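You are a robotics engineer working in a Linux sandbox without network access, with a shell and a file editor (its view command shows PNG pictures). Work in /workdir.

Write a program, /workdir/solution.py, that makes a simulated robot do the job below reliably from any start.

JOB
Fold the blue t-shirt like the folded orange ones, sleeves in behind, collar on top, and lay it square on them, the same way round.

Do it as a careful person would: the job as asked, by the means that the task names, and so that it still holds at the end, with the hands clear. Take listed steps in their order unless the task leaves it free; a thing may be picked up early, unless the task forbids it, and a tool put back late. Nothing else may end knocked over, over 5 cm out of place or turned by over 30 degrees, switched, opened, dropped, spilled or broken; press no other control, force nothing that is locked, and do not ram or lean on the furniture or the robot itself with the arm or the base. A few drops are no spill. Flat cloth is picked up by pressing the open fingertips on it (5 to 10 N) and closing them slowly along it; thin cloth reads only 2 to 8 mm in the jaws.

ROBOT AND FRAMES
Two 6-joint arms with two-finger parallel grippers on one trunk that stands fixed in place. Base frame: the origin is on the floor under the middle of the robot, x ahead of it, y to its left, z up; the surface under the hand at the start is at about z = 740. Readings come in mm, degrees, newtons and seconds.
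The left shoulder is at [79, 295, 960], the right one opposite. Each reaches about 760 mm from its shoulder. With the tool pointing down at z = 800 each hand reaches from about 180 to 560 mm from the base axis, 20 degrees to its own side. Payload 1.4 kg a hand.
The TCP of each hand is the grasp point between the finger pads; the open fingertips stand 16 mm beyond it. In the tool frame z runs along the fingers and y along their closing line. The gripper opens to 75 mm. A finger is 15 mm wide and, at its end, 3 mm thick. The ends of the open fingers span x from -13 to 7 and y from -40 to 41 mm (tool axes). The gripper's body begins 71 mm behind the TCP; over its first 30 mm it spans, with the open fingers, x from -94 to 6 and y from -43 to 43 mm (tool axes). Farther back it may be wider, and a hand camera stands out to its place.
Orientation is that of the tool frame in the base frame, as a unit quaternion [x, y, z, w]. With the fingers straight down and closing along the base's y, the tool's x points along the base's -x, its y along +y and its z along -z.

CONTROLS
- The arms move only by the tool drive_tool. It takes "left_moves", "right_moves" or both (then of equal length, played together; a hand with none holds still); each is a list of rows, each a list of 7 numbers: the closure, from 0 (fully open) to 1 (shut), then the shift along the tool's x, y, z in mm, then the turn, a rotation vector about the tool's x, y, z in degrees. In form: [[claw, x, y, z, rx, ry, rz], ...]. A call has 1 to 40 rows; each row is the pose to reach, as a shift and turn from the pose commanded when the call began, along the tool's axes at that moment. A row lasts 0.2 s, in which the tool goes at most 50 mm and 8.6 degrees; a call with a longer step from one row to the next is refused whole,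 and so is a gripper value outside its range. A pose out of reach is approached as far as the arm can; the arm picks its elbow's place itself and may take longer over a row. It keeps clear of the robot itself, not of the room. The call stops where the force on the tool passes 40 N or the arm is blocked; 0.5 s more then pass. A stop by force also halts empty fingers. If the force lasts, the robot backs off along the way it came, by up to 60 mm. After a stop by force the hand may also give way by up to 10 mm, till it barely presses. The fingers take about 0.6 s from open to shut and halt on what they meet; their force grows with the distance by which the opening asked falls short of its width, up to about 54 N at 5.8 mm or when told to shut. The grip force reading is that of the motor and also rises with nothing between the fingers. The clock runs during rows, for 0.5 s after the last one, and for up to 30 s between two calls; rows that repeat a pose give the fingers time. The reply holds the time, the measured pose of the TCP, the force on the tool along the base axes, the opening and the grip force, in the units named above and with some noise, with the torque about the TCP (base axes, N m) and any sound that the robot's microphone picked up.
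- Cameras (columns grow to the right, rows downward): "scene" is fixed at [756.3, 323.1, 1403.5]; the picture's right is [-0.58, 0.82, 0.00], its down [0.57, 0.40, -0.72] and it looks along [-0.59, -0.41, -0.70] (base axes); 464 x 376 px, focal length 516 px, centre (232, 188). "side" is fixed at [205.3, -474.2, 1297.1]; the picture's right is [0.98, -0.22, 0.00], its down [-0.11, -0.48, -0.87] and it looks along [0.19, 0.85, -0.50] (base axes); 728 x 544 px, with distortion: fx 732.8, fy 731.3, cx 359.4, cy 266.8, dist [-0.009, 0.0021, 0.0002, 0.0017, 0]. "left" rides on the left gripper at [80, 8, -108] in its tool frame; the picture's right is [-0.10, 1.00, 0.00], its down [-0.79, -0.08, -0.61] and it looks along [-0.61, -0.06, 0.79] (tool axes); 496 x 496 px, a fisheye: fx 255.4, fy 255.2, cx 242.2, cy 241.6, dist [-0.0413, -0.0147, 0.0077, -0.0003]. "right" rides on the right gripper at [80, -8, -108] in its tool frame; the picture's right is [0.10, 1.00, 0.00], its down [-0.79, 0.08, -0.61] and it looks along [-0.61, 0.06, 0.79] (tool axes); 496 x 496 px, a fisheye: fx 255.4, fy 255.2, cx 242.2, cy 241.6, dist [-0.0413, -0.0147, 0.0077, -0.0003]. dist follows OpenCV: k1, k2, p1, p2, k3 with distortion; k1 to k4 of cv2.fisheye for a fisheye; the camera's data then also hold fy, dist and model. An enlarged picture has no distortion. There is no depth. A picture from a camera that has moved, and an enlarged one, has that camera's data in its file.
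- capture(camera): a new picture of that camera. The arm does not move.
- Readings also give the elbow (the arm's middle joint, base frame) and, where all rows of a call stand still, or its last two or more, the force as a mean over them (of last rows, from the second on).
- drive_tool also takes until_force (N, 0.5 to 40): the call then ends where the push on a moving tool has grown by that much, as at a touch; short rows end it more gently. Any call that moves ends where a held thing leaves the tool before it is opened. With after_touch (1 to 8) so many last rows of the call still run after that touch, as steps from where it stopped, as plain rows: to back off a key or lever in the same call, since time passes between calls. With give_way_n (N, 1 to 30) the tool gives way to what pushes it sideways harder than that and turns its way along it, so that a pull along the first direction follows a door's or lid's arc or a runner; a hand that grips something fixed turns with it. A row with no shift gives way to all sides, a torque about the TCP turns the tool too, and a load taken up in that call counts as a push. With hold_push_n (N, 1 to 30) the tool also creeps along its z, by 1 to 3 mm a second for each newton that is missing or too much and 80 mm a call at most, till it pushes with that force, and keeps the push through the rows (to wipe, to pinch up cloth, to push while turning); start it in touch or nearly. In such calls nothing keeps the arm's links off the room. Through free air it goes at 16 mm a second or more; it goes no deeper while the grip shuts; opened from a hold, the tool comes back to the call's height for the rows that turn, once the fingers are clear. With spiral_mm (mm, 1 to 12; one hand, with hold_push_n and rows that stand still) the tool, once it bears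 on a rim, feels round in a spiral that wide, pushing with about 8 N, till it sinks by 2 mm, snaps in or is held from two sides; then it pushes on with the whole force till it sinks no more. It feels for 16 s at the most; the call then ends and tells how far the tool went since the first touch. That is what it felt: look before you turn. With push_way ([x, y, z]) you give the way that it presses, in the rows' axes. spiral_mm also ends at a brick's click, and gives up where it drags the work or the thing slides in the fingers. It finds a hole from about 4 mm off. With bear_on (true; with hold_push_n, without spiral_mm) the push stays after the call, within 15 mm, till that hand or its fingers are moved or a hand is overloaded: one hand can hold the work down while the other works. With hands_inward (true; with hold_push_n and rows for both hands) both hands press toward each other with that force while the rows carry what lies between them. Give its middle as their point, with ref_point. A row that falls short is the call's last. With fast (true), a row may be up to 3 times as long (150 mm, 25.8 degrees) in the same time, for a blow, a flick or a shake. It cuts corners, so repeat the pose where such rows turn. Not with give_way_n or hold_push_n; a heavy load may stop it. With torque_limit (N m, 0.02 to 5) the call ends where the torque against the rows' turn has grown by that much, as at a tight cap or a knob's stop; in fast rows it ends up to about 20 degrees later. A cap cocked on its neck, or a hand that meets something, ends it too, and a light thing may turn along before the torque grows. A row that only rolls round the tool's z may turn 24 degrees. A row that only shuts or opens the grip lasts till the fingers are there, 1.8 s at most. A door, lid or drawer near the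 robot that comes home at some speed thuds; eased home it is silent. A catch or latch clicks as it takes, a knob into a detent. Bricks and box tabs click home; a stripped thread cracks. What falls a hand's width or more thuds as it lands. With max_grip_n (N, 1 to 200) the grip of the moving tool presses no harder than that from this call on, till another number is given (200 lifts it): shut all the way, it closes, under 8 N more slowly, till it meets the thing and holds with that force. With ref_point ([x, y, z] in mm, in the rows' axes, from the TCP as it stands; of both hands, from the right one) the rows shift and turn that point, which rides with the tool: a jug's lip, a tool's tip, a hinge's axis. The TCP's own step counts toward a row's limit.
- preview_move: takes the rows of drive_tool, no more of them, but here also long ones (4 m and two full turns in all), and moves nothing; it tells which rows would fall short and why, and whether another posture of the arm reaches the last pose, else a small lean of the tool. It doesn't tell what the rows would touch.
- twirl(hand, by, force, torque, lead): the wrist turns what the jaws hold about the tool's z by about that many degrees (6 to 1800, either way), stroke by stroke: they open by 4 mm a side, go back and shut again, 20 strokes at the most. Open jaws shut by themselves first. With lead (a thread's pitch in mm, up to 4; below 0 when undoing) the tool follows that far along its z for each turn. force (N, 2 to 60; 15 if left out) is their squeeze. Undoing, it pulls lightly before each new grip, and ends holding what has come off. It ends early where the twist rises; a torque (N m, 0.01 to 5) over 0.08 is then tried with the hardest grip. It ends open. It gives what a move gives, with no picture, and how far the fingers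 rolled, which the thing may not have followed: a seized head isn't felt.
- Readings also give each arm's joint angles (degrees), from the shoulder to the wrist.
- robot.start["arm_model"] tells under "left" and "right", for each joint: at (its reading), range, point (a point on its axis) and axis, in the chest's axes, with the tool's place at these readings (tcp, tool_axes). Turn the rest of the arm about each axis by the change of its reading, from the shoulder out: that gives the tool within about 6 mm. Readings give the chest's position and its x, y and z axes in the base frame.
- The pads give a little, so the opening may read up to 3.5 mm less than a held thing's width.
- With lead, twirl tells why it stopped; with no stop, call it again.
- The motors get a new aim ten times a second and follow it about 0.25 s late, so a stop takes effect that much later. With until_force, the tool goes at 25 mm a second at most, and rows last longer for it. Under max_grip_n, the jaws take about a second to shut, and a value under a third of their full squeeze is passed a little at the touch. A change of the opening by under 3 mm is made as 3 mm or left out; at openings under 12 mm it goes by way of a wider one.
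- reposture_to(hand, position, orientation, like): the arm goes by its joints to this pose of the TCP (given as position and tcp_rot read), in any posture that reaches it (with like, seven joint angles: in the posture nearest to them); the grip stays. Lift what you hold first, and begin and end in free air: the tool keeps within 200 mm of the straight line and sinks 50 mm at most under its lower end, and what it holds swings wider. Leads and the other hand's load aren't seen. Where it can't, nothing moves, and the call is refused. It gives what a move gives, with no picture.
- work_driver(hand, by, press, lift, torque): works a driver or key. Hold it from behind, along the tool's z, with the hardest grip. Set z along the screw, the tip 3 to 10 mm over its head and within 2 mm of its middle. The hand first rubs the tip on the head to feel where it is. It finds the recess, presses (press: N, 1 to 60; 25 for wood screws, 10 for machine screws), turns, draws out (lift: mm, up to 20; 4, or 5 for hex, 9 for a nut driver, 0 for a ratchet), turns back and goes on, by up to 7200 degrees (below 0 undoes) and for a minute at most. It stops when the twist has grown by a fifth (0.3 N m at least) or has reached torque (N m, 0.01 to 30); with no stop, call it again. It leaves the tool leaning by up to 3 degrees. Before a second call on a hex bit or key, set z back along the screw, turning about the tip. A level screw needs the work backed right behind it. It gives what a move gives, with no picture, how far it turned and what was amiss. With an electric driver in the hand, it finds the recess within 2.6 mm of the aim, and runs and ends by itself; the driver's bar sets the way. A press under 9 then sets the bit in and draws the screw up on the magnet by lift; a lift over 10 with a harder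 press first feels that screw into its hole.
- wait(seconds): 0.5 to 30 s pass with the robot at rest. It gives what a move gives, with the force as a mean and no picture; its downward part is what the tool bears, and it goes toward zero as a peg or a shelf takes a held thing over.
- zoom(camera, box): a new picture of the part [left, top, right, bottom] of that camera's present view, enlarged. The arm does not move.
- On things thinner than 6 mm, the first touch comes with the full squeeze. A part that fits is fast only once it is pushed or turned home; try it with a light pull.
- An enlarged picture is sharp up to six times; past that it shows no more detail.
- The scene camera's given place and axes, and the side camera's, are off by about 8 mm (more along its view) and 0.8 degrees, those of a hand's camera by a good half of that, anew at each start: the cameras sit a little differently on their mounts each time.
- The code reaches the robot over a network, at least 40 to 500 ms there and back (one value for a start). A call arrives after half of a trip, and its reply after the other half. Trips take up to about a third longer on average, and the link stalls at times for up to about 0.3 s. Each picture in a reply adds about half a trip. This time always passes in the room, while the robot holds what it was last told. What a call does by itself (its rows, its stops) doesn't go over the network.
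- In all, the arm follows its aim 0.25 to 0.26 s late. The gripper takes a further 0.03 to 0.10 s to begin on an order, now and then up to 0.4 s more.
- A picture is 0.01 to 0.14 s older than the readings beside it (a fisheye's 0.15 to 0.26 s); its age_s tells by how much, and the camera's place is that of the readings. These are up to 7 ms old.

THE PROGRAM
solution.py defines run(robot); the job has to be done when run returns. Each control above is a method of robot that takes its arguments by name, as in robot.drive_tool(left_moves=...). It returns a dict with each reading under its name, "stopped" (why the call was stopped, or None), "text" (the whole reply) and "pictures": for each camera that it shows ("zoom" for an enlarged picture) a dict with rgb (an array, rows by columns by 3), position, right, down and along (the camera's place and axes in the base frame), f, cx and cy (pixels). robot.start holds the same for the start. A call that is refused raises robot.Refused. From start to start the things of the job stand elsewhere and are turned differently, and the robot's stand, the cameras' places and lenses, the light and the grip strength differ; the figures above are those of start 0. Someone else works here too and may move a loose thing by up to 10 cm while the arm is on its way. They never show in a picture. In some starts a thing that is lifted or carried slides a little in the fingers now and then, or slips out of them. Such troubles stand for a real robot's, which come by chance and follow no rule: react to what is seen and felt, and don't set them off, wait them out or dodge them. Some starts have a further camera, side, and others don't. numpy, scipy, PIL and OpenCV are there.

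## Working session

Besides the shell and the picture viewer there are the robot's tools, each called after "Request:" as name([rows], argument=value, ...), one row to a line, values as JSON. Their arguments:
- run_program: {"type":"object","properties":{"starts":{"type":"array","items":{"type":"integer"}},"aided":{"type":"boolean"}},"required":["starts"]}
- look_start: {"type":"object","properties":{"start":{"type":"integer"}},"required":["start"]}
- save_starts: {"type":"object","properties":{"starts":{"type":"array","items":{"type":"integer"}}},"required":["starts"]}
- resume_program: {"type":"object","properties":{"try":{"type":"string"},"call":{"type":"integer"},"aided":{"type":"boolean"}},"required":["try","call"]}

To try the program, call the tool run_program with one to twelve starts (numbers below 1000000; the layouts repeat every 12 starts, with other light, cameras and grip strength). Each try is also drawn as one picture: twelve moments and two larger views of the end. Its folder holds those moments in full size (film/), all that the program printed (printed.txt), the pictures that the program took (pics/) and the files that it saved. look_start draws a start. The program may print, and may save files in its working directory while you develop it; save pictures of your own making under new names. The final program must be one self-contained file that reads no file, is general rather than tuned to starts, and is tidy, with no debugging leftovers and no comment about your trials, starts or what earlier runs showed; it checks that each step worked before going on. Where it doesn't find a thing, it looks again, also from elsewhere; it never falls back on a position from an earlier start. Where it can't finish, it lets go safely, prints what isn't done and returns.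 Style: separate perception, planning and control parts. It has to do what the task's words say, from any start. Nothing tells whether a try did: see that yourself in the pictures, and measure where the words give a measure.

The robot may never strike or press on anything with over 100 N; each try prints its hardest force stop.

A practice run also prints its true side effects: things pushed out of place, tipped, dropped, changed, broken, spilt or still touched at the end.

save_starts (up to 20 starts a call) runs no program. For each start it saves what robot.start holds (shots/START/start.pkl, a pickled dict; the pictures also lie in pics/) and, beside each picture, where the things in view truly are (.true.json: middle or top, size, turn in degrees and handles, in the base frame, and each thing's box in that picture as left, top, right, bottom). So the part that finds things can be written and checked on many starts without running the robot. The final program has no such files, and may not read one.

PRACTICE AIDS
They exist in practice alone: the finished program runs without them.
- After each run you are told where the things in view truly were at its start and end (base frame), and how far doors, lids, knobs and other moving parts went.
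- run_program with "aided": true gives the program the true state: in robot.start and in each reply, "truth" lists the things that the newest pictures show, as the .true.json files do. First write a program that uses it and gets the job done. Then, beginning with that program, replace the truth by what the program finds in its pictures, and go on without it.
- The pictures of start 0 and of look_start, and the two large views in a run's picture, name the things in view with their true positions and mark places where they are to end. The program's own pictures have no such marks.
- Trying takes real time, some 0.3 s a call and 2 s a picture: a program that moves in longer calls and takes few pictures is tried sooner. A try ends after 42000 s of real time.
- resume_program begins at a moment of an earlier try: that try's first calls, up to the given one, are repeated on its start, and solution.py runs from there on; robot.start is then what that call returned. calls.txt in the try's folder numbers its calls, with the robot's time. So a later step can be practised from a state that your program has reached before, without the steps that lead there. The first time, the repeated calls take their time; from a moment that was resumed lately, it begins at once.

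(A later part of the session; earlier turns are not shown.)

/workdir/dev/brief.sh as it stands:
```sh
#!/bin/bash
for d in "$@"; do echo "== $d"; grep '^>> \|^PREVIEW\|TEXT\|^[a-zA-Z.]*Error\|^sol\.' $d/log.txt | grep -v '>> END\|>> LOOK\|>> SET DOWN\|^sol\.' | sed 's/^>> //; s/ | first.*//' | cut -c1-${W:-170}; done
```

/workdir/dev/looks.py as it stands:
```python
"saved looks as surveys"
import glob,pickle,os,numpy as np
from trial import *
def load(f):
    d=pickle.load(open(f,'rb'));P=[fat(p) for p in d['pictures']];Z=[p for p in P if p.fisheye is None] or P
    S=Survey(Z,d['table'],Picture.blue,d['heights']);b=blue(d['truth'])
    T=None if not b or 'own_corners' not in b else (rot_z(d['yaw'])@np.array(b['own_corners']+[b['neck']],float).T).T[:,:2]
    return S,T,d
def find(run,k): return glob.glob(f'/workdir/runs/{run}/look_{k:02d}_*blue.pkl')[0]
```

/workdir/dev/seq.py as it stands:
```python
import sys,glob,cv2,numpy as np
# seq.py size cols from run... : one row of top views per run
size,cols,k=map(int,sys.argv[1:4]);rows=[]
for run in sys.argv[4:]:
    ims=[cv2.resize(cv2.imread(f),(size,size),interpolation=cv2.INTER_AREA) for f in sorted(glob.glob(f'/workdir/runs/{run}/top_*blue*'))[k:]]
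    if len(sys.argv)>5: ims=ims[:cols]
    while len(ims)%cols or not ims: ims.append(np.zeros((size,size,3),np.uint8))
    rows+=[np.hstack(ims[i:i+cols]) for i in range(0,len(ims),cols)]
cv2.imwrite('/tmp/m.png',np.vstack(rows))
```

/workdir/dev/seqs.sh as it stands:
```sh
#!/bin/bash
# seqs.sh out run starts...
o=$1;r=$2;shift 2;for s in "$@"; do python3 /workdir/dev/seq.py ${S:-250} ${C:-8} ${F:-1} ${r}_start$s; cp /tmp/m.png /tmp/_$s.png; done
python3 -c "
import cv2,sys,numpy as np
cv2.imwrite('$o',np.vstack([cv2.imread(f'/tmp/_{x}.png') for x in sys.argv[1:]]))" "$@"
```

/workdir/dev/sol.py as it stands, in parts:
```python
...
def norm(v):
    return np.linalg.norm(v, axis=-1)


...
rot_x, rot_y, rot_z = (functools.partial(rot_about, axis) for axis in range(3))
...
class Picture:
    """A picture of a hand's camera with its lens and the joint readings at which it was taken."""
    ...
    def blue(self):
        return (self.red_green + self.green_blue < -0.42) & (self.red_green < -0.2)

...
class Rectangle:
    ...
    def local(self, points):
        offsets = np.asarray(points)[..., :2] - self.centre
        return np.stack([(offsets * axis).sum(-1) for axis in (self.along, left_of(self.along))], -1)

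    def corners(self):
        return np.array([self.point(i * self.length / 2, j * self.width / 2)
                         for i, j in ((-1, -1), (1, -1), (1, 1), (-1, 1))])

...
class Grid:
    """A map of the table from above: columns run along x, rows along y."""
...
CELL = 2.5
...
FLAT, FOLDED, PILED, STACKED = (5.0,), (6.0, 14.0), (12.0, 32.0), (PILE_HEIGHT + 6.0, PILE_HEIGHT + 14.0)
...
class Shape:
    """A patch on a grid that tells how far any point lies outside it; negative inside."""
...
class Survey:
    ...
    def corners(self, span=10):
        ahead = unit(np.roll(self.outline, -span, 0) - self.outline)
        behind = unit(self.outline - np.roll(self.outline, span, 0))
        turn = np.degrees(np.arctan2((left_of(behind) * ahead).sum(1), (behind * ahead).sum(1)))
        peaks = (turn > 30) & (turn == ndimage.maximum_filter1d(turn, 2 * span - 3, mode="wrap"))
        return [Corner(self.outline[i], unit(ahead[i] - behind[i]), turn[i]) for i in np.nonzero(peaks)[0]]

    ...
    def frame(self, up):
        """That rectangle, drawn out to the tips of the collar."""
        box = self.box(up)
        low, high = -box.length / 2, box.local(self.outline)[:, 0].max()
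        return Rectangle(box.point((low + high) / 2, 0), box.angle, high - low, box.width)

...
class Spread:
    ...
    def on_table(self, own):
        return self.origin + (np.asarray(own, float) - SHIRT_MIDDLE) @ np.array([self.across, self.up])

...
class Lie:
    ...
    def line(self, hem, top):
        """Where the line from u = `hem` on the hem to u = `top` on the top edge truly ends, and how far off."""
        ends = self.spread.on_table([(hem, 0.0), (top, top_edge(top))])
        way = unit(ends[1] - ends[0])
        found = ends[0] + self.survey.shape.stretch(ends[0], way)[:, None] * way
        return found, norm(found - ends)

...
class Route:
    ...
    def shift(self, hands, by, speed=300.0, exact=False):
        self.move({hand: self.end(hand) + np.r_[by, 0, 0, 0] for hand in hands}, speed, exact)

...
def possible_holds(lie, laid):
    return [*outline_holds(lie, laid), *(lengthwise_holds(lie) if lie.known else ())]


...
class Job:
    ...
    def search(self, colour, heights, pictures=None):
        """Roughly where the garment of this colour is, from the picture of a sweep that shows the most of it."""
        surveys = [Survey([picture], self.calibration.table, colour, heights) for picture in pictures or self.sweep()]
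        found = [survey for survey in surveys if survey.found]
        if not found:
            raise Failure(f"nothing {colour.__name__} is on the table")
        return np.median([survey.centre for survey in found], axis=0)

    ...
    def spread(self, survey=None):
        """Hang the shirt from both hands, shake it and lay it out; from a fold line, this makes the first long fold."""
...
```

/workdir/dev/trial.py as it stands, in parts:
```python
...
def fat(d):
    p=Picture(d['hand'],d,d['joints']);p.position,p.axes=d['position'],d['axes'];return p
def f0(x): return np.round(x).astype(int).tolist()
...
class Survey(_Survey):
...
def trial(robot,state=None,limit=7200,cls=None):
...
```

```bash
cd /workdir/dev; python3 ff.py '032*' 2>&1 | tail -40
```

```text
37.10 trail -1 before: print u   13 neck u    7 hemflap  71 err  -2  -5 | after hem  115 top  108 e [120, 109, 105, 112, 112] print u    6 neck u  -10 free [-140, -173, -175] H [-96, 68] pa 6812
37.15 trail -1 before: print u   30 neck u   13 hemflap  73 err  -5   0 | after hem   90 top   80 e [103, 83, 74, 85, 94] print u    7 neck u   -3 free [-171, -176, -168] H [-136, 72] pa 6338
37.16 trail  1 before: print u   -7 neck u    3 hemflap  72 err   1  -1 | after hem   84 top   73 e [87, 77, 78, 79, 76] print u  -29 neck u   -3 free [-175, -174, -155] H [-157, 53] pa 6375
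38.05 trail -1 before: print u   22 neck u  -23 hemflap  67 err  -4  -3 | after hem   76 top  111 e [86, 85, 92, 101, 115] print u   -4 neck u   -2 free [-168, -170, -182] H [-155, 12] pa 6975
38.06 trail  1 before: print u    4 neck u    2 hemflap  64 err   3   2 | after hem   89 top   88 e [98, 85, 83, 89, 99] print u  -14 neck u   14 free [-172, -175, -174] H [-158, 48] pa 6550
39.07 trail  1 before: print u   -3 neck u  -14 hemflap  69 err   3   0 | after hem   91 top  100 e [96, 95, 91, 97, 105] print u   -9 neck u   -1 free [-170, -167, -172] H [-165, 26] pa 6344
42.08 trail -1 before: print u   13 neck u   -1 hemflap  71 err  -1  -2 | after hem   89 top   98 e [47, 97, 95, 93, 92] print u   -2 neck u   -5 free [-169, -174, -179] H [-151, 85] pa 6769
42.09 trail  1 before: print u    2 neck u    5 hemflap  69 err  -5  -1 | after hem  104 top   87 e [107, 97, 89, 92, 96] print u  -11 neck u    4 free [-154, -175, -175] H [-136, 80] pa 6119
46.07 trail -1 before: print u   29 neck u   12 hemflap  75 err  -3  -6 | after hem   64 top   90 e [73, 72, 70, 85, 92] print u    2 neck u   13 free [-174, -159, -172] H [-169, 27] pa 7094
46.08 trail  1 before: print u   -2 neck u  -13 hemflap  73 err   2   4 | after hem   74 top   95 e [80, 79, 84, 91, 95] print u  -25 neck u   -8 free [-172, -173, -177] H [-154, 13] pa 6681
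46.09 trail -1 before: print u   25 neck u    8 hemflap  69 err  -3  -4 | after hem   95 top  109 e [101, 97, 99, 105, 111] print u   16 neck u   19 free [-177, -161, -159] H [-147, 71] pa 8194
46.14 trail -1 before: print u   28 neck u   13 hemflap  74 err   6  -5 | after hem  108 top   88 e [107, 97, 96, 93, 92] print u   15 neck u   13 free [-182, -169, -160] H [-141, 54] pa 7138
46.15 trail  1 before: print u  -15 neck u  -13 hemflap  79 err  -3   2 | after hem   92 top   87 e [93, 91, 89, 87, 92] print u  -30 neck u  -11 free [-165, -177, -181] H [-134, 49] pa 5969
48.11 trail -1 before: print u   26 neck u   32 hemflap  75 err  -3  -8 | after hem   94 top   72 e [96, 87, 82, 78, 78] print u   11 neck u   15 free [-178, -170, -165] H [-145, 55] pa 6781
48.12 trail  1 before: print u  -11 neck u  -15 hemflap  77 err   3   4 | after hem   86 top   89 e [88, 85, 87, 88, 89] print u  -25 neck u  -17 free [-172, -174, -181] H [-155, 36] pa 6225
57.07 trail -1 before: print u   22 neck u    6 hemflap  73 err  -2  -5 | after hem  101 top   77 e [106, 92, 87, 81, 85] print u   -1 neck u   -4 free [-179, -169, -172] H [-158, 58] pa 6719
57.08 trail  1 before: print u    1 neck u    4 hemflap  80 err   3   3 | after hem   77 top   69 e [84, 71, 66, 70, 80] print u  -33 neck u   -2 free [-168, -176, -184] H [-157, 49] pa 7425
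57.09 trail -1 before: print u   33 neck u    2 hemflap  68 err  -2  -4 | after hem   99 top   85 e [104, 93, 89, 88, 90] print u    6 neck u   -2 free [-175, -170, -178] H [-154, 52] pa 6838
```

```bash
cd /workdir/runs; W=200 ../dev/brief.sh 032_start40 032_start41 | cut -c1-200 | head -120
```

```text
== 032_start40
truth [('blue t-s', [456, -360, 766], None, None), ('folded o', [136, -579, 771], -158.0, 0), ('folded o', [141, -573, 750], -161.0, 0)]
truth [('blue t-s', [456, -360, 766], None, None), ('folded o', [136, -579, 771], -158.0, 0), ('folded o', [141, -573, 750], -161.0, 0)]
pile c[110, -586] a-67.2 L255 W224
STEP spread call 32 t 35.5
lie score 297 origin [472, -523] angle 45 wings 0.0 0.58 face False
HOLD outline 6.9 rank 3 gap 184 slack True lay [320, -280] 10.0 350 7.0 None
pinch ('l', [388, -291, -64, 45], 'err', [-6, -8, 7], 7.6) ('r', [496, -439, -47, 0], 'err', [-4, -4, 0], 4.0)
taut 180 -> 442
STEP spread call 56 t 83.7
lie score 421 origin [272, -357] angle 298 wings 0.0 0.91 face False
HOLD outline 5.6 rank 1 gap 356 slack True lay [320, -280] 10.0 350 7.0 None
pinch ('l', [246, -140, -49, 0], 'err', [-1, 16, -8], 10.4) ('r', [522, -366, 12, 0], 'err', [-4, 3, 1], 6.4)
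taut 352 -> 362
STEP spread call 76 t 114.1
lie score -219 origin [216, -271] angle -1 wings 0.11 0.38 face True
HOLD outline 5.9 rank 0 gap 216 slack True lay [320, -280] 10.0 350 7.0 None
pinch ('l', [429, -228, -41, 40], 'err', [-7, -12, 8], 4.4) ('r', [322, -416, -118, 0], 'err', [-13, 9, 3], 6.4)
taut 212 -> 223
STEP spread call 104 t 154.4
lie score 311 origin [366, -227] angle 185 wings 0.52 0.12 face False
HOLD outline 4.9 rank 0 gap 289 slack True lay [320, -280] 10.0 350 7.0 None
pinch ('l', [293, -78, 5, 0], 'err', [-3, 9, -14], 0.0) ('r', [576, -135, 14, 15], 'err', [-1, 5, 4], 4.0)
PRINT spread: a pinch came up empty
STEP spread call 114 t 171.2
lie score 294 origin [348, -164] angle 200 wings 0.03 0.61 face False
HOLD outline 5.1 rank 0 gap 306 slack True lay [320, -280] 10.0 350 7.0 None
pinch ('l', [524, -68, -86, 35], 'err', [-13, -3, 6], 6.0) ('r', [230, -153, -69, 0], 'err', [-4, -2, -3], 3.0)
taut 302 -> 421
STEP spread call 132 t 201.8
lie score 404 origin [353, -250] angle 274 wings 0.0 0.78 face False
HOLD outline 5.2 rank 0 gap 304 slack True lay [320, -280] 10.0 350 7.0 None
pinch ('l', [481, -31, -105, 20], 'err', [-10, 5, 4], 4.0) ('r', [573, -320, 8, 10], 'err', [-2, 0, 0], 5.8)
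taut 300 -> 348
STEP spread call 148 t 228.7
lie score -84 origin [397, -200] angle 286 wings 0.19 0.75 face True
HOLD outline 5.3 rank 1 gap 325 slack True lay [320, -280] 10.0 350 7.0 None
pinch ('l', [287, -133, -10, 0], 'err', [-1, 2, 7], 7.6) ('r', [598, -228, 29, 20], 'err', [-6, 8, 3], 6.4)
taut 321 -> 439
STEP spread call 166 t 259.5
lie score 341 origin [288, -313] angle 323 wings 0.1 0.68 face False
HOLD outline 5.5 rank 1 gap 289 slack True lay [320, -280] 10.0 350 7.0 None
pinch ('l', [283, -116, -67, 0], 'err', [9, 2, 5], 5.6) ('r', [503, -302, 8, 0], 'err', [-2, 5, 1], 6.4)
taut 285 -> 305
STEP spread call 186 t 290.2
lie score -50 origin [339, -251] angle 346 wings 0.37 0.0 face True
HOLD outline 5.5 rank 0 gap 344 slack True lay [320, -280] 10.0 350 7.0 None
pinch ('l', [264, -139, -69, 5], 'err', [11, 0, 6], 6.8) ('r', [534, -353, 6, 0], 'err', [-3, 7, 3], 5.4)
taut 340 -> 412
NO ROOM point 41/45 Lbody -8.0 [[232, -76, 753, -108, 1, 0], [300, -463, 753, -36, 0, 0]] from [[436, -31, 1250, -91, 45, 54], [514, -474, 1250, -36, 68, 18]] to [[232, -76, 843, -109, 2, -3], [300, -
PRINT spread: the arms have no room for this move
STEP spread call 204 t 325.5
lie score 77 origin [424, -323] angle 166 wings 0.58 0.2 face True
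HOLD outline 6.6 rank 0 gap 413 slack True lay [320, -260] 10.0 350 8.4 None
pinch ('l', [334, -75, -56, 0], 'err', [0, 4, 5], 6.8) ('r', [427, -477, -48, 0], 'err', [-4, -2, -1], 3.6)
taut 409 -> 484
TIMEOUT
== 032_start41
truth [('blue t-s', [393, 264, 766], None, None), ('folded o', [611, 72, 771], -58.0, 0), ('folded o', [609, 71, 750], -61.0, 0)]
pile c[599, 73] a31.1 L244 W223
STEP spread call 28 t 26.2
lie score 298 origin [497, 376] angle 173 wings 0.0 0.58 face False
NO HOLD
STEP fetch call 34 t 28.9
pinch ('l', [287, 317, -49, 0], 'err', [-3, -3, -2], 7.4)
STEP spread call 40 t 73.6
lie score 370 origin [149, 458] angle 9 wings 0.0 0.55 face False
NO HOLD
STEP fetch call 46 t 75.5
pinch ('l', [356, 464, -37, 0], 'err', [-2, -3, -2], 3.9)
STEP spread call 52 t 92.0
lie score 419 origin [126, 385] angle 129 wings 0.72 0.0 face False
NO HOLD
STEP fetch call 70 t 99.7
pinch ('l', [245, 188, 71, 0], 'err', [-3, 4, 0], 6.3)
STEP spread call 76 t 120.8
lie score 406 origin [173, 413] angle 20 wings 0.09 0.43 face False
NO HOLD
STEP fetch call 82 t 122.8
pinch ('l', [392, 342, 123, 0], 'err', [-7, 1, -3], 5.6)
STEP spread call 88 t 139.0
lie score 334 origin [179, 419] angle 46 wings 0.48 0.14 face False
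NO HOLD
STEP fetch call 94 t 140.9
pinch ('l', [159, 627, 24, 0], 'err', [4, -12, 3], 5.1)
STEP spread call 102 t 158.8
lie score 352 origin [418, 518] angle 215 wings 0.44 0.26 face False
NO HOLD
STEP fetch call 108 t 160.7
pinch ('l', [405, 272, -53, 0], 'err', [-7, -4, -1], 5.5)
STEP spread call 114 t 183.6
lie score 390 origin [120, 379] angle 150 wings 0.59 0.0 face False
NO HOLD
STEP fetch call 132 t 191.3
pinch ('l', [156, 609, 75, 0], 'err', [-2, 3, 3], 3.2)
STEP spread call 140 t 221.0
lie score 435 origin [367, 480] angle 198 wings 0.15 0.59 face False
NO HOLD
STEP fetch call 158 t 228.8
pinch ('l', [145, 602, 100, 0], 'err', [-3, 2, 3], 3.1)
STEP spread call 166 t 260.2
lie score 458 origin [133, 354] angle 140 wings 0.73 0.0 face False
NO HOLD
STEP fetch call 172 t 262.1
pinch ('l', [148, 599, 84, 0], 'err', [-2, 2, 2], 3.4)
STEP spread call 180 t 291.8
lie score 399 origin [126, 364] angle 137 wings 0.72 0.0 face False
NO HOLD
STEP fetch call 198 t 299.4
pinch ('l', [160, 602, 93, 0], 'err', [-2, 3, 3], 3.4)
STEP spread call 206 t 322.1
lie score 409 origin [130, 350] angle 137 wings 0.74 0.0 face False
NO HOLD
STEP fetch call 224 t 330.1
pinch ('l', [155, 602, 97, 0], 'err', [-1, 3, 3], 3.3)
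STEP spread call 232 t 355.6
lie score 411 origin [133, 348] angle 137 wings 0.74 0.0 face False
NO HOLD
STEP fetch call 238 t 357.5
pinch ('l', [148, 591, 97, 0], 'err', [-2, 3, 3], 4.0)
```

```bash
cd /workdir/runs; for s in 37 38 39 42 46 48 57; do echo $s; grep '>> HOLD fold\|strip_flaw\|LOOK.*halve\|LOOK.*stack_blue\|LOOK.*inspect\|packet_flaw' 032_start$s/log.txt | sed 's/| first.*//' | cut -c1-230; done
```

```text
37
>> HOLD fold 2.3 rank 0 gap 379 slack True lay [520, 60] 15.0 -362 2.1 right 
>> LOOK 11_halve_blue area 79975 print 7331 cut False centre [452, 33] {'corners': [[450.0, -225.0, 747.0], [596.0, -171.0, 761.0], [496.0, 267.0, 756.0], [302.0, 217.0, 747.0]], 'top_z': 772.0, 'lies_open': 0.48}
>> strip_flaw 1.33 w [203, 176, 165, 165, 170] bounds [[-236, -109], [232, 95]] out 25 fill 0.84 print [86, -6]
>> HOLD fold 0.7 rank 0 gap 407 slack False lay [520, 60] 15.0 -362 2.1 right 
>> HOLD fold 0.1 rank 0 gap 420 slack False lay [360, 20] 10.0 362 2.0 right 
38
>> HOLD fold 0.6 rank 0 gap 400 slack True lay [520, -20] -5.0 -336 3.1 left 
>> HOLD fold 0.3 rank 0 gap 427 slack False lay [360, 40] -15.0 362 2.0 left 
>> LOOK 07_halve_blue area 89756 print 6325 cut False centre [430, 15] {'corners': [[472.0, -226.0, 749.0], [588.0, 218.0, 756.0], [395.0, 269.0, 749.0], [264.0, -171.0, 742.0]], 'top_z': 770.0, 'lies_open': 0.53}
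>> strip_flaw 0.6 w [207, 194, 194, 189, 195] bounds [[-237, -104], [228, 103]] out 9 fill 0.93 print [75, 4]
>> LOOK 08_stack_blue area 52687 print 6712 cut False centre [425, 209] {'corners': [[348.0, 67.0, 749.0], [563.0, 146.0, 749.0], [465.0, 369.0, 786.0], [276.0, 258.0, 759.0]], 'top_z': 787.0, 'lies_open': 0.32}
>> packet_flaw 1.55 w [206, 216, 228, 247, 238] bounds [[-125, -119], [119, 131]] out 16 fill 0.87 print [-42, 2]
>> LOOK 10_stack_blue area 52868 print 6637 cut False centre [425, 209] {'corners': [[348.0, 67.0, 749.0], [563.0, 146.0, 749.0], [465.0, 369.0, 786.0], [276.0, 258.0, 759.0]], 'top_z': 787.0, 'lies_open': 0.32}
>> packet_flaw 1.51 w [204, 214, 228, 245, 238] bounds [[-126, -118], [120, 131]] out 17 fill 0.86 print [-43, 2]
>> LOOK 12_inspect_blue area 50475 print 5881 cut False centre [482, -258] {'corners': [[403.0, -389.0, 796.0], [612.0, -347.0, 778.0], [553.0, -112.0, 805.0], [356.0, -193.0, 784.0]], 'top_z': 819.0, 'lies_open': 0.31}
>> packet_flaw 0.94 w [204, 217, 222, 223, 228] bounds [[-126, -115], [119, 122]] out 11 fill 0.87 print [-45, -6]
>> LOOK 13_inspect_blue area 53631 print 5575 cut False centre [491, -251] {'corners': [[412.0, -387.0, 789.0], [611.0, -350.0, 791.0], [539.0, -102.0, 807.0], [358.0, -193.0, 789.0]], 'top_z': 814.0, 'lies_open': 0.31}
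>> packet_flaw 1.83 w [213, 224, 237, 252, 238] bounds [[-129, -125], [122, 131]] out 12 fill 0.83 print [-63, -11]
>> LOOK 14_inspect_blue area 48906 print 6356 cut False centre [480, -255] {'corners': [[416.0, -380.0, 779.0], [603.0, -346.0, 765.0], [506.0, -99.0, 778.0], [356.0, -210.0, 787.0]], 'top_z': 826.0, 'lies_open': 0.3}
>> packet_flaw 1.03 w [191, 214, 230, 240, 216] bounds [[-121, -119], [116, 120]] out 6 fill 0.86 print [-63, -13]
39
>> HOLD fold 0.0 rank 0 gap 428 slack False lay [340, 60] 0.0 362 3.2 left 
>> LOOK 08_halve_blue area 90100 print 6625 cut False centre [405, 68] {'corners': [[310.0, -160.0, 753.0], [519.0, -157.0, 752.0], [502.0, 309.0, 757.0], [316.0, 296.0, 741.0]], 'top_z': 769.0, 'lies_open': 0.51}
>> strip_flaw 0.62 w [202, 192, 187, 181, 193] bounds [[-241, -108], [237, 97]] out 15 fill 0.92 print [70, -6]
>> LOOK 09_halve_blue area 88137 print 6287 cut False centre [401, 56] {'corners': [[304.0, -169.0, 752.0], [508.0, -168.0, 742.0], [505.0, 295.0, 759.0], [320.0, 287.0, 741.0]], 'top_z': 768.0, 'lies_open': 0.51}
>> strip_flaw 0.5 w [199, 187, 184, 184, 192] bounds [[-243, -104], [235, 95]] out 12 fill 0.93 print [68, -5]
>> LOOK 10_halve_blue area 86818 print 6125 cut False centre [400, 29] {'corners': [[311.0, -199.0, 750.0], [509.0, -193.0, 752.0], [505.0, 267.0, 759.0], [320.0, 260.0, 741.0]], 'top_z': 768.0, 'lies_open': 0.5}
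>> strip_flaw 0.59 w [195, 187, 182, 181, 192] bounds [[-241, -105], [234, 94]] out 14 fill 0.91 print [68, -6]
>> LOOK 11_stack_blue area 54193 print 7093 cut False centre [479, 168] {'corners': [[553.0, 50.0, 752.0], [573.0, 311.0, 756.0], [377.0, 275.0, 759.0], [357.0, 83.0, 745.0]], 'top_z': 773.0, 'lies_open': 0.32}
>> packet_flaw 2.61 w [199, 230, 254, 274, 219] bounds [[-124, -136], [117, 136]] out 14 fill 0.83 print [-51, 8]
42
>> HOLD fold 3.5 rank 0 gap 360 slack True lay [520, -20] -5.0 -336 2.9 left 
>> HOLD fold 0.7 rank 0 gap 403 slack True lay [360, 40] -15.0 362 2.0 left 
>> LOOK 10_halve_blue area 84118 print 5931 cut False centre [408, 16] {'corners': [[465.0, -219.0, 764.0], [576.0, 211.0, 744.0], [406.0, 275.0, 747.0], [259.0, -175.0, 754.0]], 'top_z': 768.0, 'lies_open': 0.51}
>> strip_flaw 1.25 w [209, 190, 176, 176, 180] bounds [[-240, -118], [226, 99]] out 30 fill 0.83 print [75, 4]
46
>> HOLD fold 0.6 rank 0 gap 403 slack True lay [540, 80] -10.0 -362 5.3 left 
>> HOLD fold 0.1 rank 0 gap 421 slack False lay [340, 60] 5.0 362 3.9 left 
>> HOLD fold 0.1 rank 0 gap 416 slack False lay [540, 80] -10.0 -362 5.4 left 
>> LOOK 10_halve_blue area 82856 print 7006 cut False centre [470, 91] {'corners': [[548.0, -152.0, 753.0], [619.0, 307.0, 744.0], [429.0, 332.0, 746.0], [343.0, -122.0, 742.0]], 'top_z': 768.0, 'lies_open': 0.52}
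>> strip_flaw 1.16 w [199, 179, 175, 171, 177] bounds [[-237, -96], [231, 102]] out 13 fill 0.9 print [73, -21]
>> HOLD fold 1.8 rank 0 gap 391 slack True lay [540, 80] -10.0 -362 5.3 left 
>> HOLD fold 1.5 rank 0 gap 407 slack False lay [340, 100] -10.0 362 3.4 left 
>> LOOK 16_halve_blue area 85243 print 6718 cut False centre [385, 97] {'corners': [[466.0, -152.0, 742.0], [533.0, 305.0, 749.0], [344.0, 324.0, 755.0], [269.0, -118.0, 742.0]], 'top_z': 773.0, 'lies_open': 0.52}
>> strip_flaw 1.1 w [194, 181, 181, 189, 191] bounds [[-237, -97], [229, 99]] out 7 fill 0.93 print [67, -20]
48
>> HOLD fold 1.8 rank 0 gap 402 slack True lay [480, 40] -35.0 -362 3.8 left 
>> HOLD fold 0.1 rank 0 gap 417 slack False lay [360, 40] 5.0 362 3.2 left 
>> LOOK 13_halve_blue area 82262 print 6687 cut False centre [435, 50] {'corners': [[361.0, -187.0, 750.0], [575.0, -175.0, 746.0], [521.0, 284.0, 748.0], [349.0, 276.0, 752.0]], 'top_z': 773.0, 'lies_open': 0.51}
>> strip_flaw 0.87 w [197, 189, 177, 172, 172] bounds [[-235, -102], [228, 98]] out 14 fill 0.89 print [76, -16]
>> LOOK 14_halve_blue area 33487 print 4193 cut False centre [312, 63] {'corners': [[299.0, -60.0, 765.0], [395.0, -37.0, 761.0], [393.0, 156.0, 744.0], [225.0, 130.0, 752.0]], 'top_z': 814.0, 'lies_open': 0.21}
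>> strip_flaw 6.56 w [145, 187, 178, 148, 114] bounds [[-113, -90], [109, 101]] out 18 fill 0.79 print [50, 3]
57
>> HOLD fold 0.1 rank 0 gap 415 slack False lay [540, 40] -15.0 -362 6.0 left 
>> HOLD fold 0.2 rank 0 gap 409 slack False lay [340, 60] -10.0 362 2.9 left 
>> HOLD fold 0.1 rank 0 gap 413 slack False lay [540, 40] -15.0 -362 6.0 left 
>> LOOK 10_halve_blue area 81818 print 6037 cut False centre [458, 59] {'corners': [[508.0, -184.0, 748.0], [613.0, 273.0, 748.0], [426.0, 307.0, 748.0], [311.0, -130.0, 761.0]], 'top_z': 765.0, 'lies_open': 0.52}
>> strip_flaw 1.31 w [192, 181, 182, 174, 181] bounds [[-230, -98], [226, 99]] out 11 fill 0.91 print [66, -24]
```

```bash
cd /workdir/dev; cat > /tmp/par.py <<'E'
import sys;sys.path.insert(0,'/workdir/dev')
from looks import *
import trial;trial.said=lambda *a:0
for run,k in [('032_start38',5),('032_start38',6),('032_start38',7),('032_start38',8),('032_start38',12),('032_start57',8),('032_start57',9),('032_start57',10),('032_start46',10),('032_start46',15),('032_start46',16),('032_start37',11),('032_start37',16)]:
    S,T,d=load(find(run,k));P=[fat(p) for p in d['pictures']]
    print(run,k,'neck',f0(T[4]),[f0(p.position) for p in P])
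    for h in(5,15,30,45):
        print('   ',h,[f0(Survey([p],d['table'],Picture.blue,(h,)).print_centre) for p in P])
E
python3 /tmp/par.py
```

```text
032_start38 5 neck [456, 231] [[138, 257, 1174], [147, -254, 1172]]
    5 [[450, 58], [449, 61]]
    15 [[443, 63], [442, 54]]
    30 [[432, 70], [432, 43]]
    45 [[421, 76], [421, 32]]
032_start38 6 neck [475, 258] [[138, 254, 1170], [148, -254, 1170]]
    5 [[456, 93], [460, 100]]
    15 [[449, 97], [452, 92]]
    30 [[438, 102], [441, 79]]
    45 [[427, 108], [430, 67]]
032_start38 7 neck [486, 254] [[138, 259, 1171], [147, -255, 1171]]
    5 [[452, 84], [457, 104]]
    15 [[445, 88], [450, 95]]
    30 [[434, 94], [439, 83]]
    45 [[423, 100], [428, 70]]
032_start38 8 neck [531, 261] [[150, 289, 1171], [145, -253, 1169]]
    5 [[390, 189], [392, 210]]
    15 [[384, 191], [387, 199]]
    30 [[375, 195], [378, 183]]
    45 [[367, 198], [369, 167]]
032_start38 12 neck [604, -231] [[157, -296, 1145]]
    5 [[485, -271]]
    15 [[476, -272]]
    30 [[464, -273]]
    45 [[452, -274]]
032_start57 8 neck [437, 275] [[143, 251, 1172], [148, -255, 1173]]
    5 [[433, 118], [442, 133]]
    15 [[426, 121], [435, 123]]
    30 [[416, 126], [425, 110]]
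    45 [[406, 131], [414, 96]]
032_start57 9 neck [544, 285] [[145, 251, 1170], [145, -254, 1175]]
    5 [[509, 125], [509, 132]]
    15 [[501, 128], [501, 123]]
    30 [[488, 133], [488, 110]]
    45 [[475, 137], [475, 96]]
032_start57 10 neck [538, 281] [[148, 262, 1172], [148, -255, 1174]]
    5 [[502, 117], [514, 132]]
    15 [[493, 121], [505, 123]]
    30 [[481, 126], [492, 110]]
    45 [[469, 131], [480, 96]]
032_start46 10 neck [520, 328] [[150, 266, 1178], [147, -250, 1178]]
    5 [[510, 163], [516, 178]]
    15 [[502, 165], [507, 168]]
    30 [[489, 169], [494, 153]]
    45 [[477, 172], [482, 139]]
032_start46 15 neck [434, 328] [[152, 263, 1182], [143, -250, 1178]]
    5 [[423, 158], [425, 162]]
    15 [[416, 161], [418, 153]]
    30 [[407, 164], [409, 139]]
    45 [[398, 168], [399, 124]]
032_start46 16 neck [436, 332] [[149, 259, 1183], [145, -248, 1179]]
    5 [[421, 159], [424, 177]]
    15 [[414, 161], [417, 167]]
    30 [[405, 164], [408, 153]]
    45 [[396, 168], [398, 138]]
032_start37 11 neck [492, -208] [[145, 249, 1173], [145, -253, 1167]]
    5 [[481, -76], [480, -51]]
    15 [[474, -68], [472, -56]]
    30 [[462, -57], [460, -63]]
    45 [[450, -46], [448, -70]]
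032_start37 16 neck [442, -210] [[148, 263, 1178], [144, -256, 1163]]
    5 [[440, -56], [440, -47]]
    15 [[434, -48], [434, -52]]
    30 [[423, -37], [423, -60]]
    45 [[413, -26], [412, -67]]
```

```bash
cd /workdir/dev; cat > /tmp/nk.py <<'E'
import sys;sys.path.insert(0,'/workdir/dev')
from looks import *
import trial;trial.said=lambda *a:0
for f in sorted(glob.glob('/workdir/runs/03[12]*/look_*[ek]_blue.pkl')+glob.glob('/workdir/runs/03[12]*/look_*inspect_blue.pkl')):
    if 'tuck' in f: continue
    S,T,d=load(f);b=blue(d['truth']);C=np.array(b['corners'])[:,:2]@rot_z(d['yaw'])[:2,:2].T
    if not S.face_up: continue
    B=S.frame((S.print_centre-S.centre)*(1 if 'halve' in f else -1))
    L=B.local(C);shift=L.mean(0)
    O=B.local(S.outline);top=O[O[:,0]>B.length/2-22]
    print(f[14:-9],'corners',f0(L),'neck',f0(B.local(T[4])),'neck-shift',round(B.local(T[4])[1]-shift[1]),'print',f0(B.local(S.print_centre)),'collar span',f0([top[:,1].min(),top[:,1].max()]))
print(b,[t for t in d['truth'] if 'orange' in t['name']])
E
python3 /tmp/nk.py
```

```text
031_start35/look_10_halve corners [[214, -87], [245, 86], [-242, 131], [-235, -102]] neck [228, 28] neck-shift 22 print [74, 8] collar span [-88, 93]
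031_start35/look_11_stack corners [[-105, -97], [98, -129], [108, 127], [-101, 110]] neck [130, 30] neck-shift 28 print [-40, 15] collar span [-114, 120]
032_start37/look_11_halve corners [[237, -75], [225, 80], [-223, 106], [-229, -94]] neck [229, -27] neck-shift -31 print [86, -6] collar span [-87, 81]
032_start38/look_07_halve corners [[-231, -106], [228, -98], [225, 102], [-234, 109]] neck [237, 12] neck-shift 10 print [75, 4] collar span [-100, 99]
032_start38/look_08_stack corners [[-120, -112], [109, -107], [88, 136], [-127, 92]] neck [116, 16] neck-shift 13 print [-42, 2] collar span [-75, 131]
032_start38/look_10_stack corners [[-120, -112], [109, -106], [88, 137], [-127, 92]] neck [115, 16] neck-shift 13 print [-43, 2] collar span [-69, 131]
032_start38/look_12_inspect corners [[-114, -109], [99, -119], [98, 124], [-113, 92]] neck [120, -1] neck-shift 2 print [-45, -6] collar span [-69, 121]
032_start38/look_13_inspect corners [[-115, -120], [88, -126], [71, 131], [-126, 81]] neck [102, 10] neck-shift 18 print [-63, -11] collar span [-64, 98]
032_start38/look_14_inspect corners [[-109, -101], [78, -133], [71, 132], [-108, 79]] neck [110, -6] neck-shift -1 print [-63, -13] collar span [-104, 58]
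032_start38/look_15_restore corners [[-131, -92], [123, -80], [75, 102], [-105, 99]] neck [-6, -117] neck-shift -124 print [-28, 6] collar span [-95, 53]
032_start39/look_08_halve corners [[-249, 93], [-247, -116], [219, -101], [207, 85]] neck [226, -10] neck-shift 0 print [70, -6] collar span [-98, 80]
032_start39/look_09_halve corners [[-247, 89], [-242, -115], [221, -103], [209, 82]] neck [228, -12] neck-shift 0 print [68, -5] collar span [-99, 79]
032_start39/look_10_halve corners [[-249, 81], [-239, -116], [221, -103], [210, 82]] neck [229, -13] neck-shift 1 print [68, -6] collar span [-98, 81]
032_start39/look_11_stack corners [[82, -132], [92, 130], [-103, 86], [-115, -107]] neck [122, 13] neck-shift 19 print [-51, 8] collar span [-84, 102]
032_start42/look_10_halve corners [[-221, -123], [223, -106], [236, 75], [-238, 87]] neck [237, -1] neck-shift 16 print [75, 4] collar span [-91, 86]
032_start46/look_10_halve corners [[-239, -117], [225, -110], [218, 81], [-244, 90]] neck [232, -7] neck-shift 8 print [73, -21] collar span [-83, 92]
032_start46/look_16_halve corners [[-242, -118], [220, -117], [211, 73], [-237, 82]] neck [234, -15] neck-shift 5 print [67, -20] collar span [-95, 82]
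032_start48/look_13_halve corners [[-243, 92], [-248, -122], [214, -105], [219, 67]] neck [223, -20] neck-shift -3 print [76, -16] collar span [-83, 85]
032_start48/look_14_halve corners [[108, -46], [110, 53], [-77, 100], [-94, -69]] neck [-71, 75] neck-shift 65 print [50, 3] collar span [-54, 54]
032_start57/look_10_halve corners [[-241, -116], [228, -98], [212, 91], [-240, 89]] neck [227, -14] neck-shift -5 print [66, -24] collar span [-85, 90]
{'name': 'blue t-shirt', 'centre': [466.0, 88.0, 748.0], 'corners': [[508.0, -184.0, 748.0], [613.0, 273.0, 748.0], [426.0, 307.0, 748.0], [311.0, -130.0, 761.0]], 'top_z': 765.0, 'own_corners': [[308.0, -106.0, 742.0], [447.0, -168.0, 745.0], [422.0, 223.0, 741.0], [529.0, 196.0, 754.0]], 'lies_open': 0.52, 'neck': [531.0, 294.0, 742.0]} []
```

```bash
cd /workdir/dev; cat gal.py | head -40; cat > mk32.py <<'E'
"cache of masks for spread looks: mk32.py pattern -> masks2.pkl (appends)"
import sys,re;sys.path.insert(0,'/workdir/dev')
from looks import *
import trial;trial.said=lambda *a:0
from multiprocessing import Pool
def one(f):
    try: S,T,d=load(f)
    except Exception as e: return None
    if not S.found or d['heights']!=FLAT: return None
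    del S.pictures;S.shape=None;m=S.mask;S.mask=np.packbits(m);g=S.grid;S.grid=None
    return dict(f=f,S=S.__dict__,shape=m.shape,T=T,laid=d['laid'],table=d['table'],pile=d['pile'])
def surv(r):
    S=object.__new__(trial._Survey);S.__dict__.update(r['S']);c=r['table'].corners();S.grid=Grid(np.maximum(c.min(0)-60,[-250,-1100]),np.minimum(c.max(0)+60,[1100,1100]),CELL)
    S.mask=np.unpackbits(S.mask)[:np.prod(r['shape'])].reshape(r['shape'])>0;S.shape=Shape(S.grid,S.mask);return S
if __name__=='__main__':
    R=pickle.load(open('masks2.pkl','rb')) if os.path.exists('masks2.pkl') else [];have={r['f'] for r in R}
    with Pool(2) as p: R+=[r for r in p.map(one,[f for f in sorted(glob.glob(f'/workdir/runs/{sys.argv[1]}/look_*blue.pkl')) if f not in have]) if r]
    pickle.dump(R,open('masks2.pkl','wb'));print(len(R))
E
time python3 mk32.py '032*'; S=200 C=10 ./seqs.sh /tmp/a.png 032 36 37 43 59
```

```text
"gallery of saved masks with fit and chosen holds: gal.py size cols pattern..."
import sys,re;sys.path.insert(0,'/workdir/dev')
import pickle,numpy as np,cv2,sol
from sol import *
from multiprocessing import Pool
def surv(r):
    s=r['S'];S=Survey.__new__(Survey);S.grid=Grid(s['low'],s['high']+CELL/2,CELL);m=np.unpackbits(s['mask'])[:np.prod(s['shape'])].reshape(s['shape'])>0
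    S._describe(m,m&False);S.print_area,S.print_centre=s['pa'],s['pc'];return S
def draw(r):
    S=surv(r);l=r['laid']
    if l is not None and not hasattr(l,'ends'): r['laid']=Laid(np.array([l.place(h) for h in HANDS]),np.array([4.8,4.8]),heading(l.angle)*np.sign((S.centre-l.middle)@heading(l.angle)))
    L=Lie(S,r['laid']);k=size/760;im=np.full((size,size,3),255,np.uint8)
    Q=lambda P:np.round(size/2-k*(np.asarray(P)-S.centre)[...,::-1]).astype(np.int32)
    cv2.fillPoly(im,[Q(S.outline)],(240,200,160));cv2.polylines(im,[Q(L.spread.on_table(SHIRT))],True,(0,0,255) if L.known else (190,190,190),1)
    if S.print_centre is not None: cv2.circle(im,tuple(Q(S.print_centre).tolist()),int(k*np.sqrt(S.print_area/3.14))+1,(0,220,255),-1)
    for p,n in zip(r['T'],'HhsSN'): cv2.putText(im,n,tuple((Q(p)+[-4,4]).tolist()),0,.4,(0,0,0),1)
    H=sorted(possible_holds(L,r['laid']),key=lambda h:h.cost)
    if H: cv2.line(im,*map(tuple,Q(H[0].spots).tolist()),(0,150,0),2)
    t=re.search(r'(\d+)_start(\d+)/look_(\d+)',r['f']).groups()
    cv2.putText(im,f'{t[0][2]}.{t[1]}.{t[2]} {L.spread.score:.0f} '+(f'{H[0].kind} {H[0].cost:.1f}' if H else ''),(2,12),0,.42,(0,0,0),1);im[-1]=0;im[:,-1]=0;return im
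if __name__=='__main__':
    size,cols=map(int,sys.argv[1:3]);R=[r for r in pickle.load(open('/workdir/dev/masks.pkl','rb')) if any(re.search(p,r['f']) for p in sys.argv[3:])]
    with Pool(2) as p: I=p.map(draw,R)
    while len(I)%cols: I.append(0*I[0])
    cv2.imwrite('/tmp/m.png',np.vstack([np.hstack(I[i:i+cols]) for i in range(0,len(I),cols)]));print(len(R))
158
real	0m23.627s
user	0m42.709s
sys	0m2.274s
bash: ./seqs.sh: Permission denied
```

View /tmp/a.png

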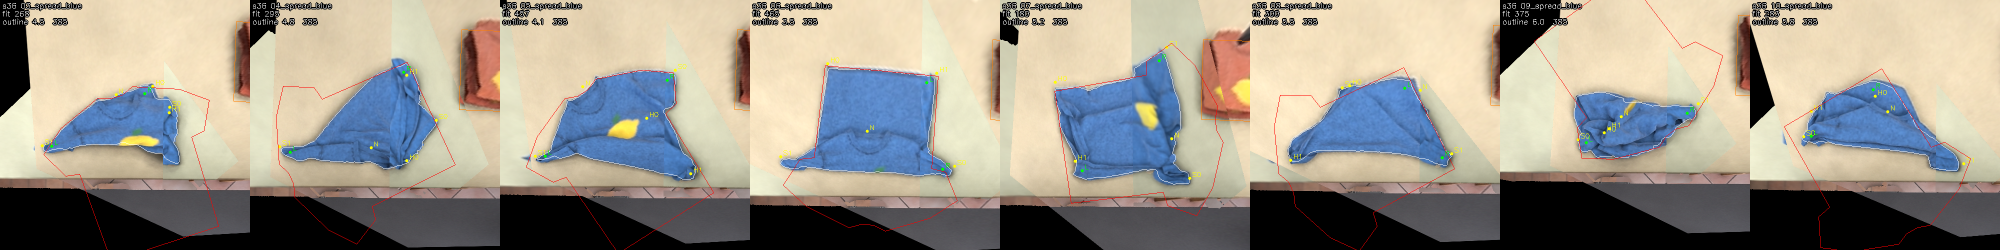

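```bash
cd /workdir/dev; chmod +x *.sh; cat > gal2.py <<'E'
"gallery of cached masks (masks2.pkl) with fit and chosen holds: gal2.py size cols pattern..."
import sys,re;sys.path.insert(0,'/workdir/dev')
from mk32 import *
def draw(r):
    S=surv(r);L=Lie(S,r['laid']);k=size/760;im=np.full((size,size,3),255,np.uint8)
    Q=lambda P:np.round(size/2-k*(np.asarray(P)-S.centre)[...,::-1]).astype(np.int32)
    cv2.fillPoly(im,[Q(S.outline)],(240,200,160));cv2.polylines(im,[Q(L.spread.on_table(SHIRT))],True,(0,0,255) if L.known else (190,190,190),1)
    if S.print_centre is not None: cv2.circle(im,tuple(Q(S.print_centre).tolist()),int(k*np.sqrt(S.print_area/3.14))+1,(0,220,255),-1)
    if r['T'] is not None:
        for p,n in zip(r['T'],'HhsSN'): cv2.putText(im,n,tuple((Q(p)+[-4,4]).tolist()),0,.4,(0,0,0),1)
    H=sorted(possible_holds(L,r['laid']),key=lambda h:h.cost)
    if H: cv2.line(im,*map(tuple,Q(H[0].spots).tolist()),(0,150,0),2)
    t=re.search(r'(\d+)_start(\d+)/look_(\d+)',r['f']).groups();l=r['laid']
    cv2.putText(im,f'{t[1]}.{t[2]} {L.spread.score:.0f} '+(f'{H[0].kind[:3]} {H[0].cost:.1f}' if H else ''),(2,12),0,.42,(0,0,0),1)
    if l: cv2.putText(im,f'g{norm(l.ends[0]-l.ends[1]):.0f} {l.thicknesses[0]:.1f} {l.thicknesses[1]:.1f} a{S.area/1000:.0f}',(2,size-5),0,.4,(0,0,0),1)
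    im[-1]=0;im[:,-1]=0;return im
if __name__=='__main__':
    size,cols=map(int,sys.argv[1:3]);R=[r for r in pickle.load(open('/workdir/dev/masks2.pkl','rb')) if any(re.search(p,r['f']) for p in sys.argv[3:])]
    with Pool(2) as p: I=p.map(draw,R)
    while len(I)%cols: I.append(0*I[0])
    cv2.imwrite('/tmp/m.png',np.vstack([np.hstack(I[i:i+cols]) for i in range(0,len(I),cols)]));print(len(R))
E
time python3 gal2.py 180 11 'start(36|37|43|59|48)/'
```

```text
55
real	0m14.820s
user	0m27.565s
sys	0m0.559s
```

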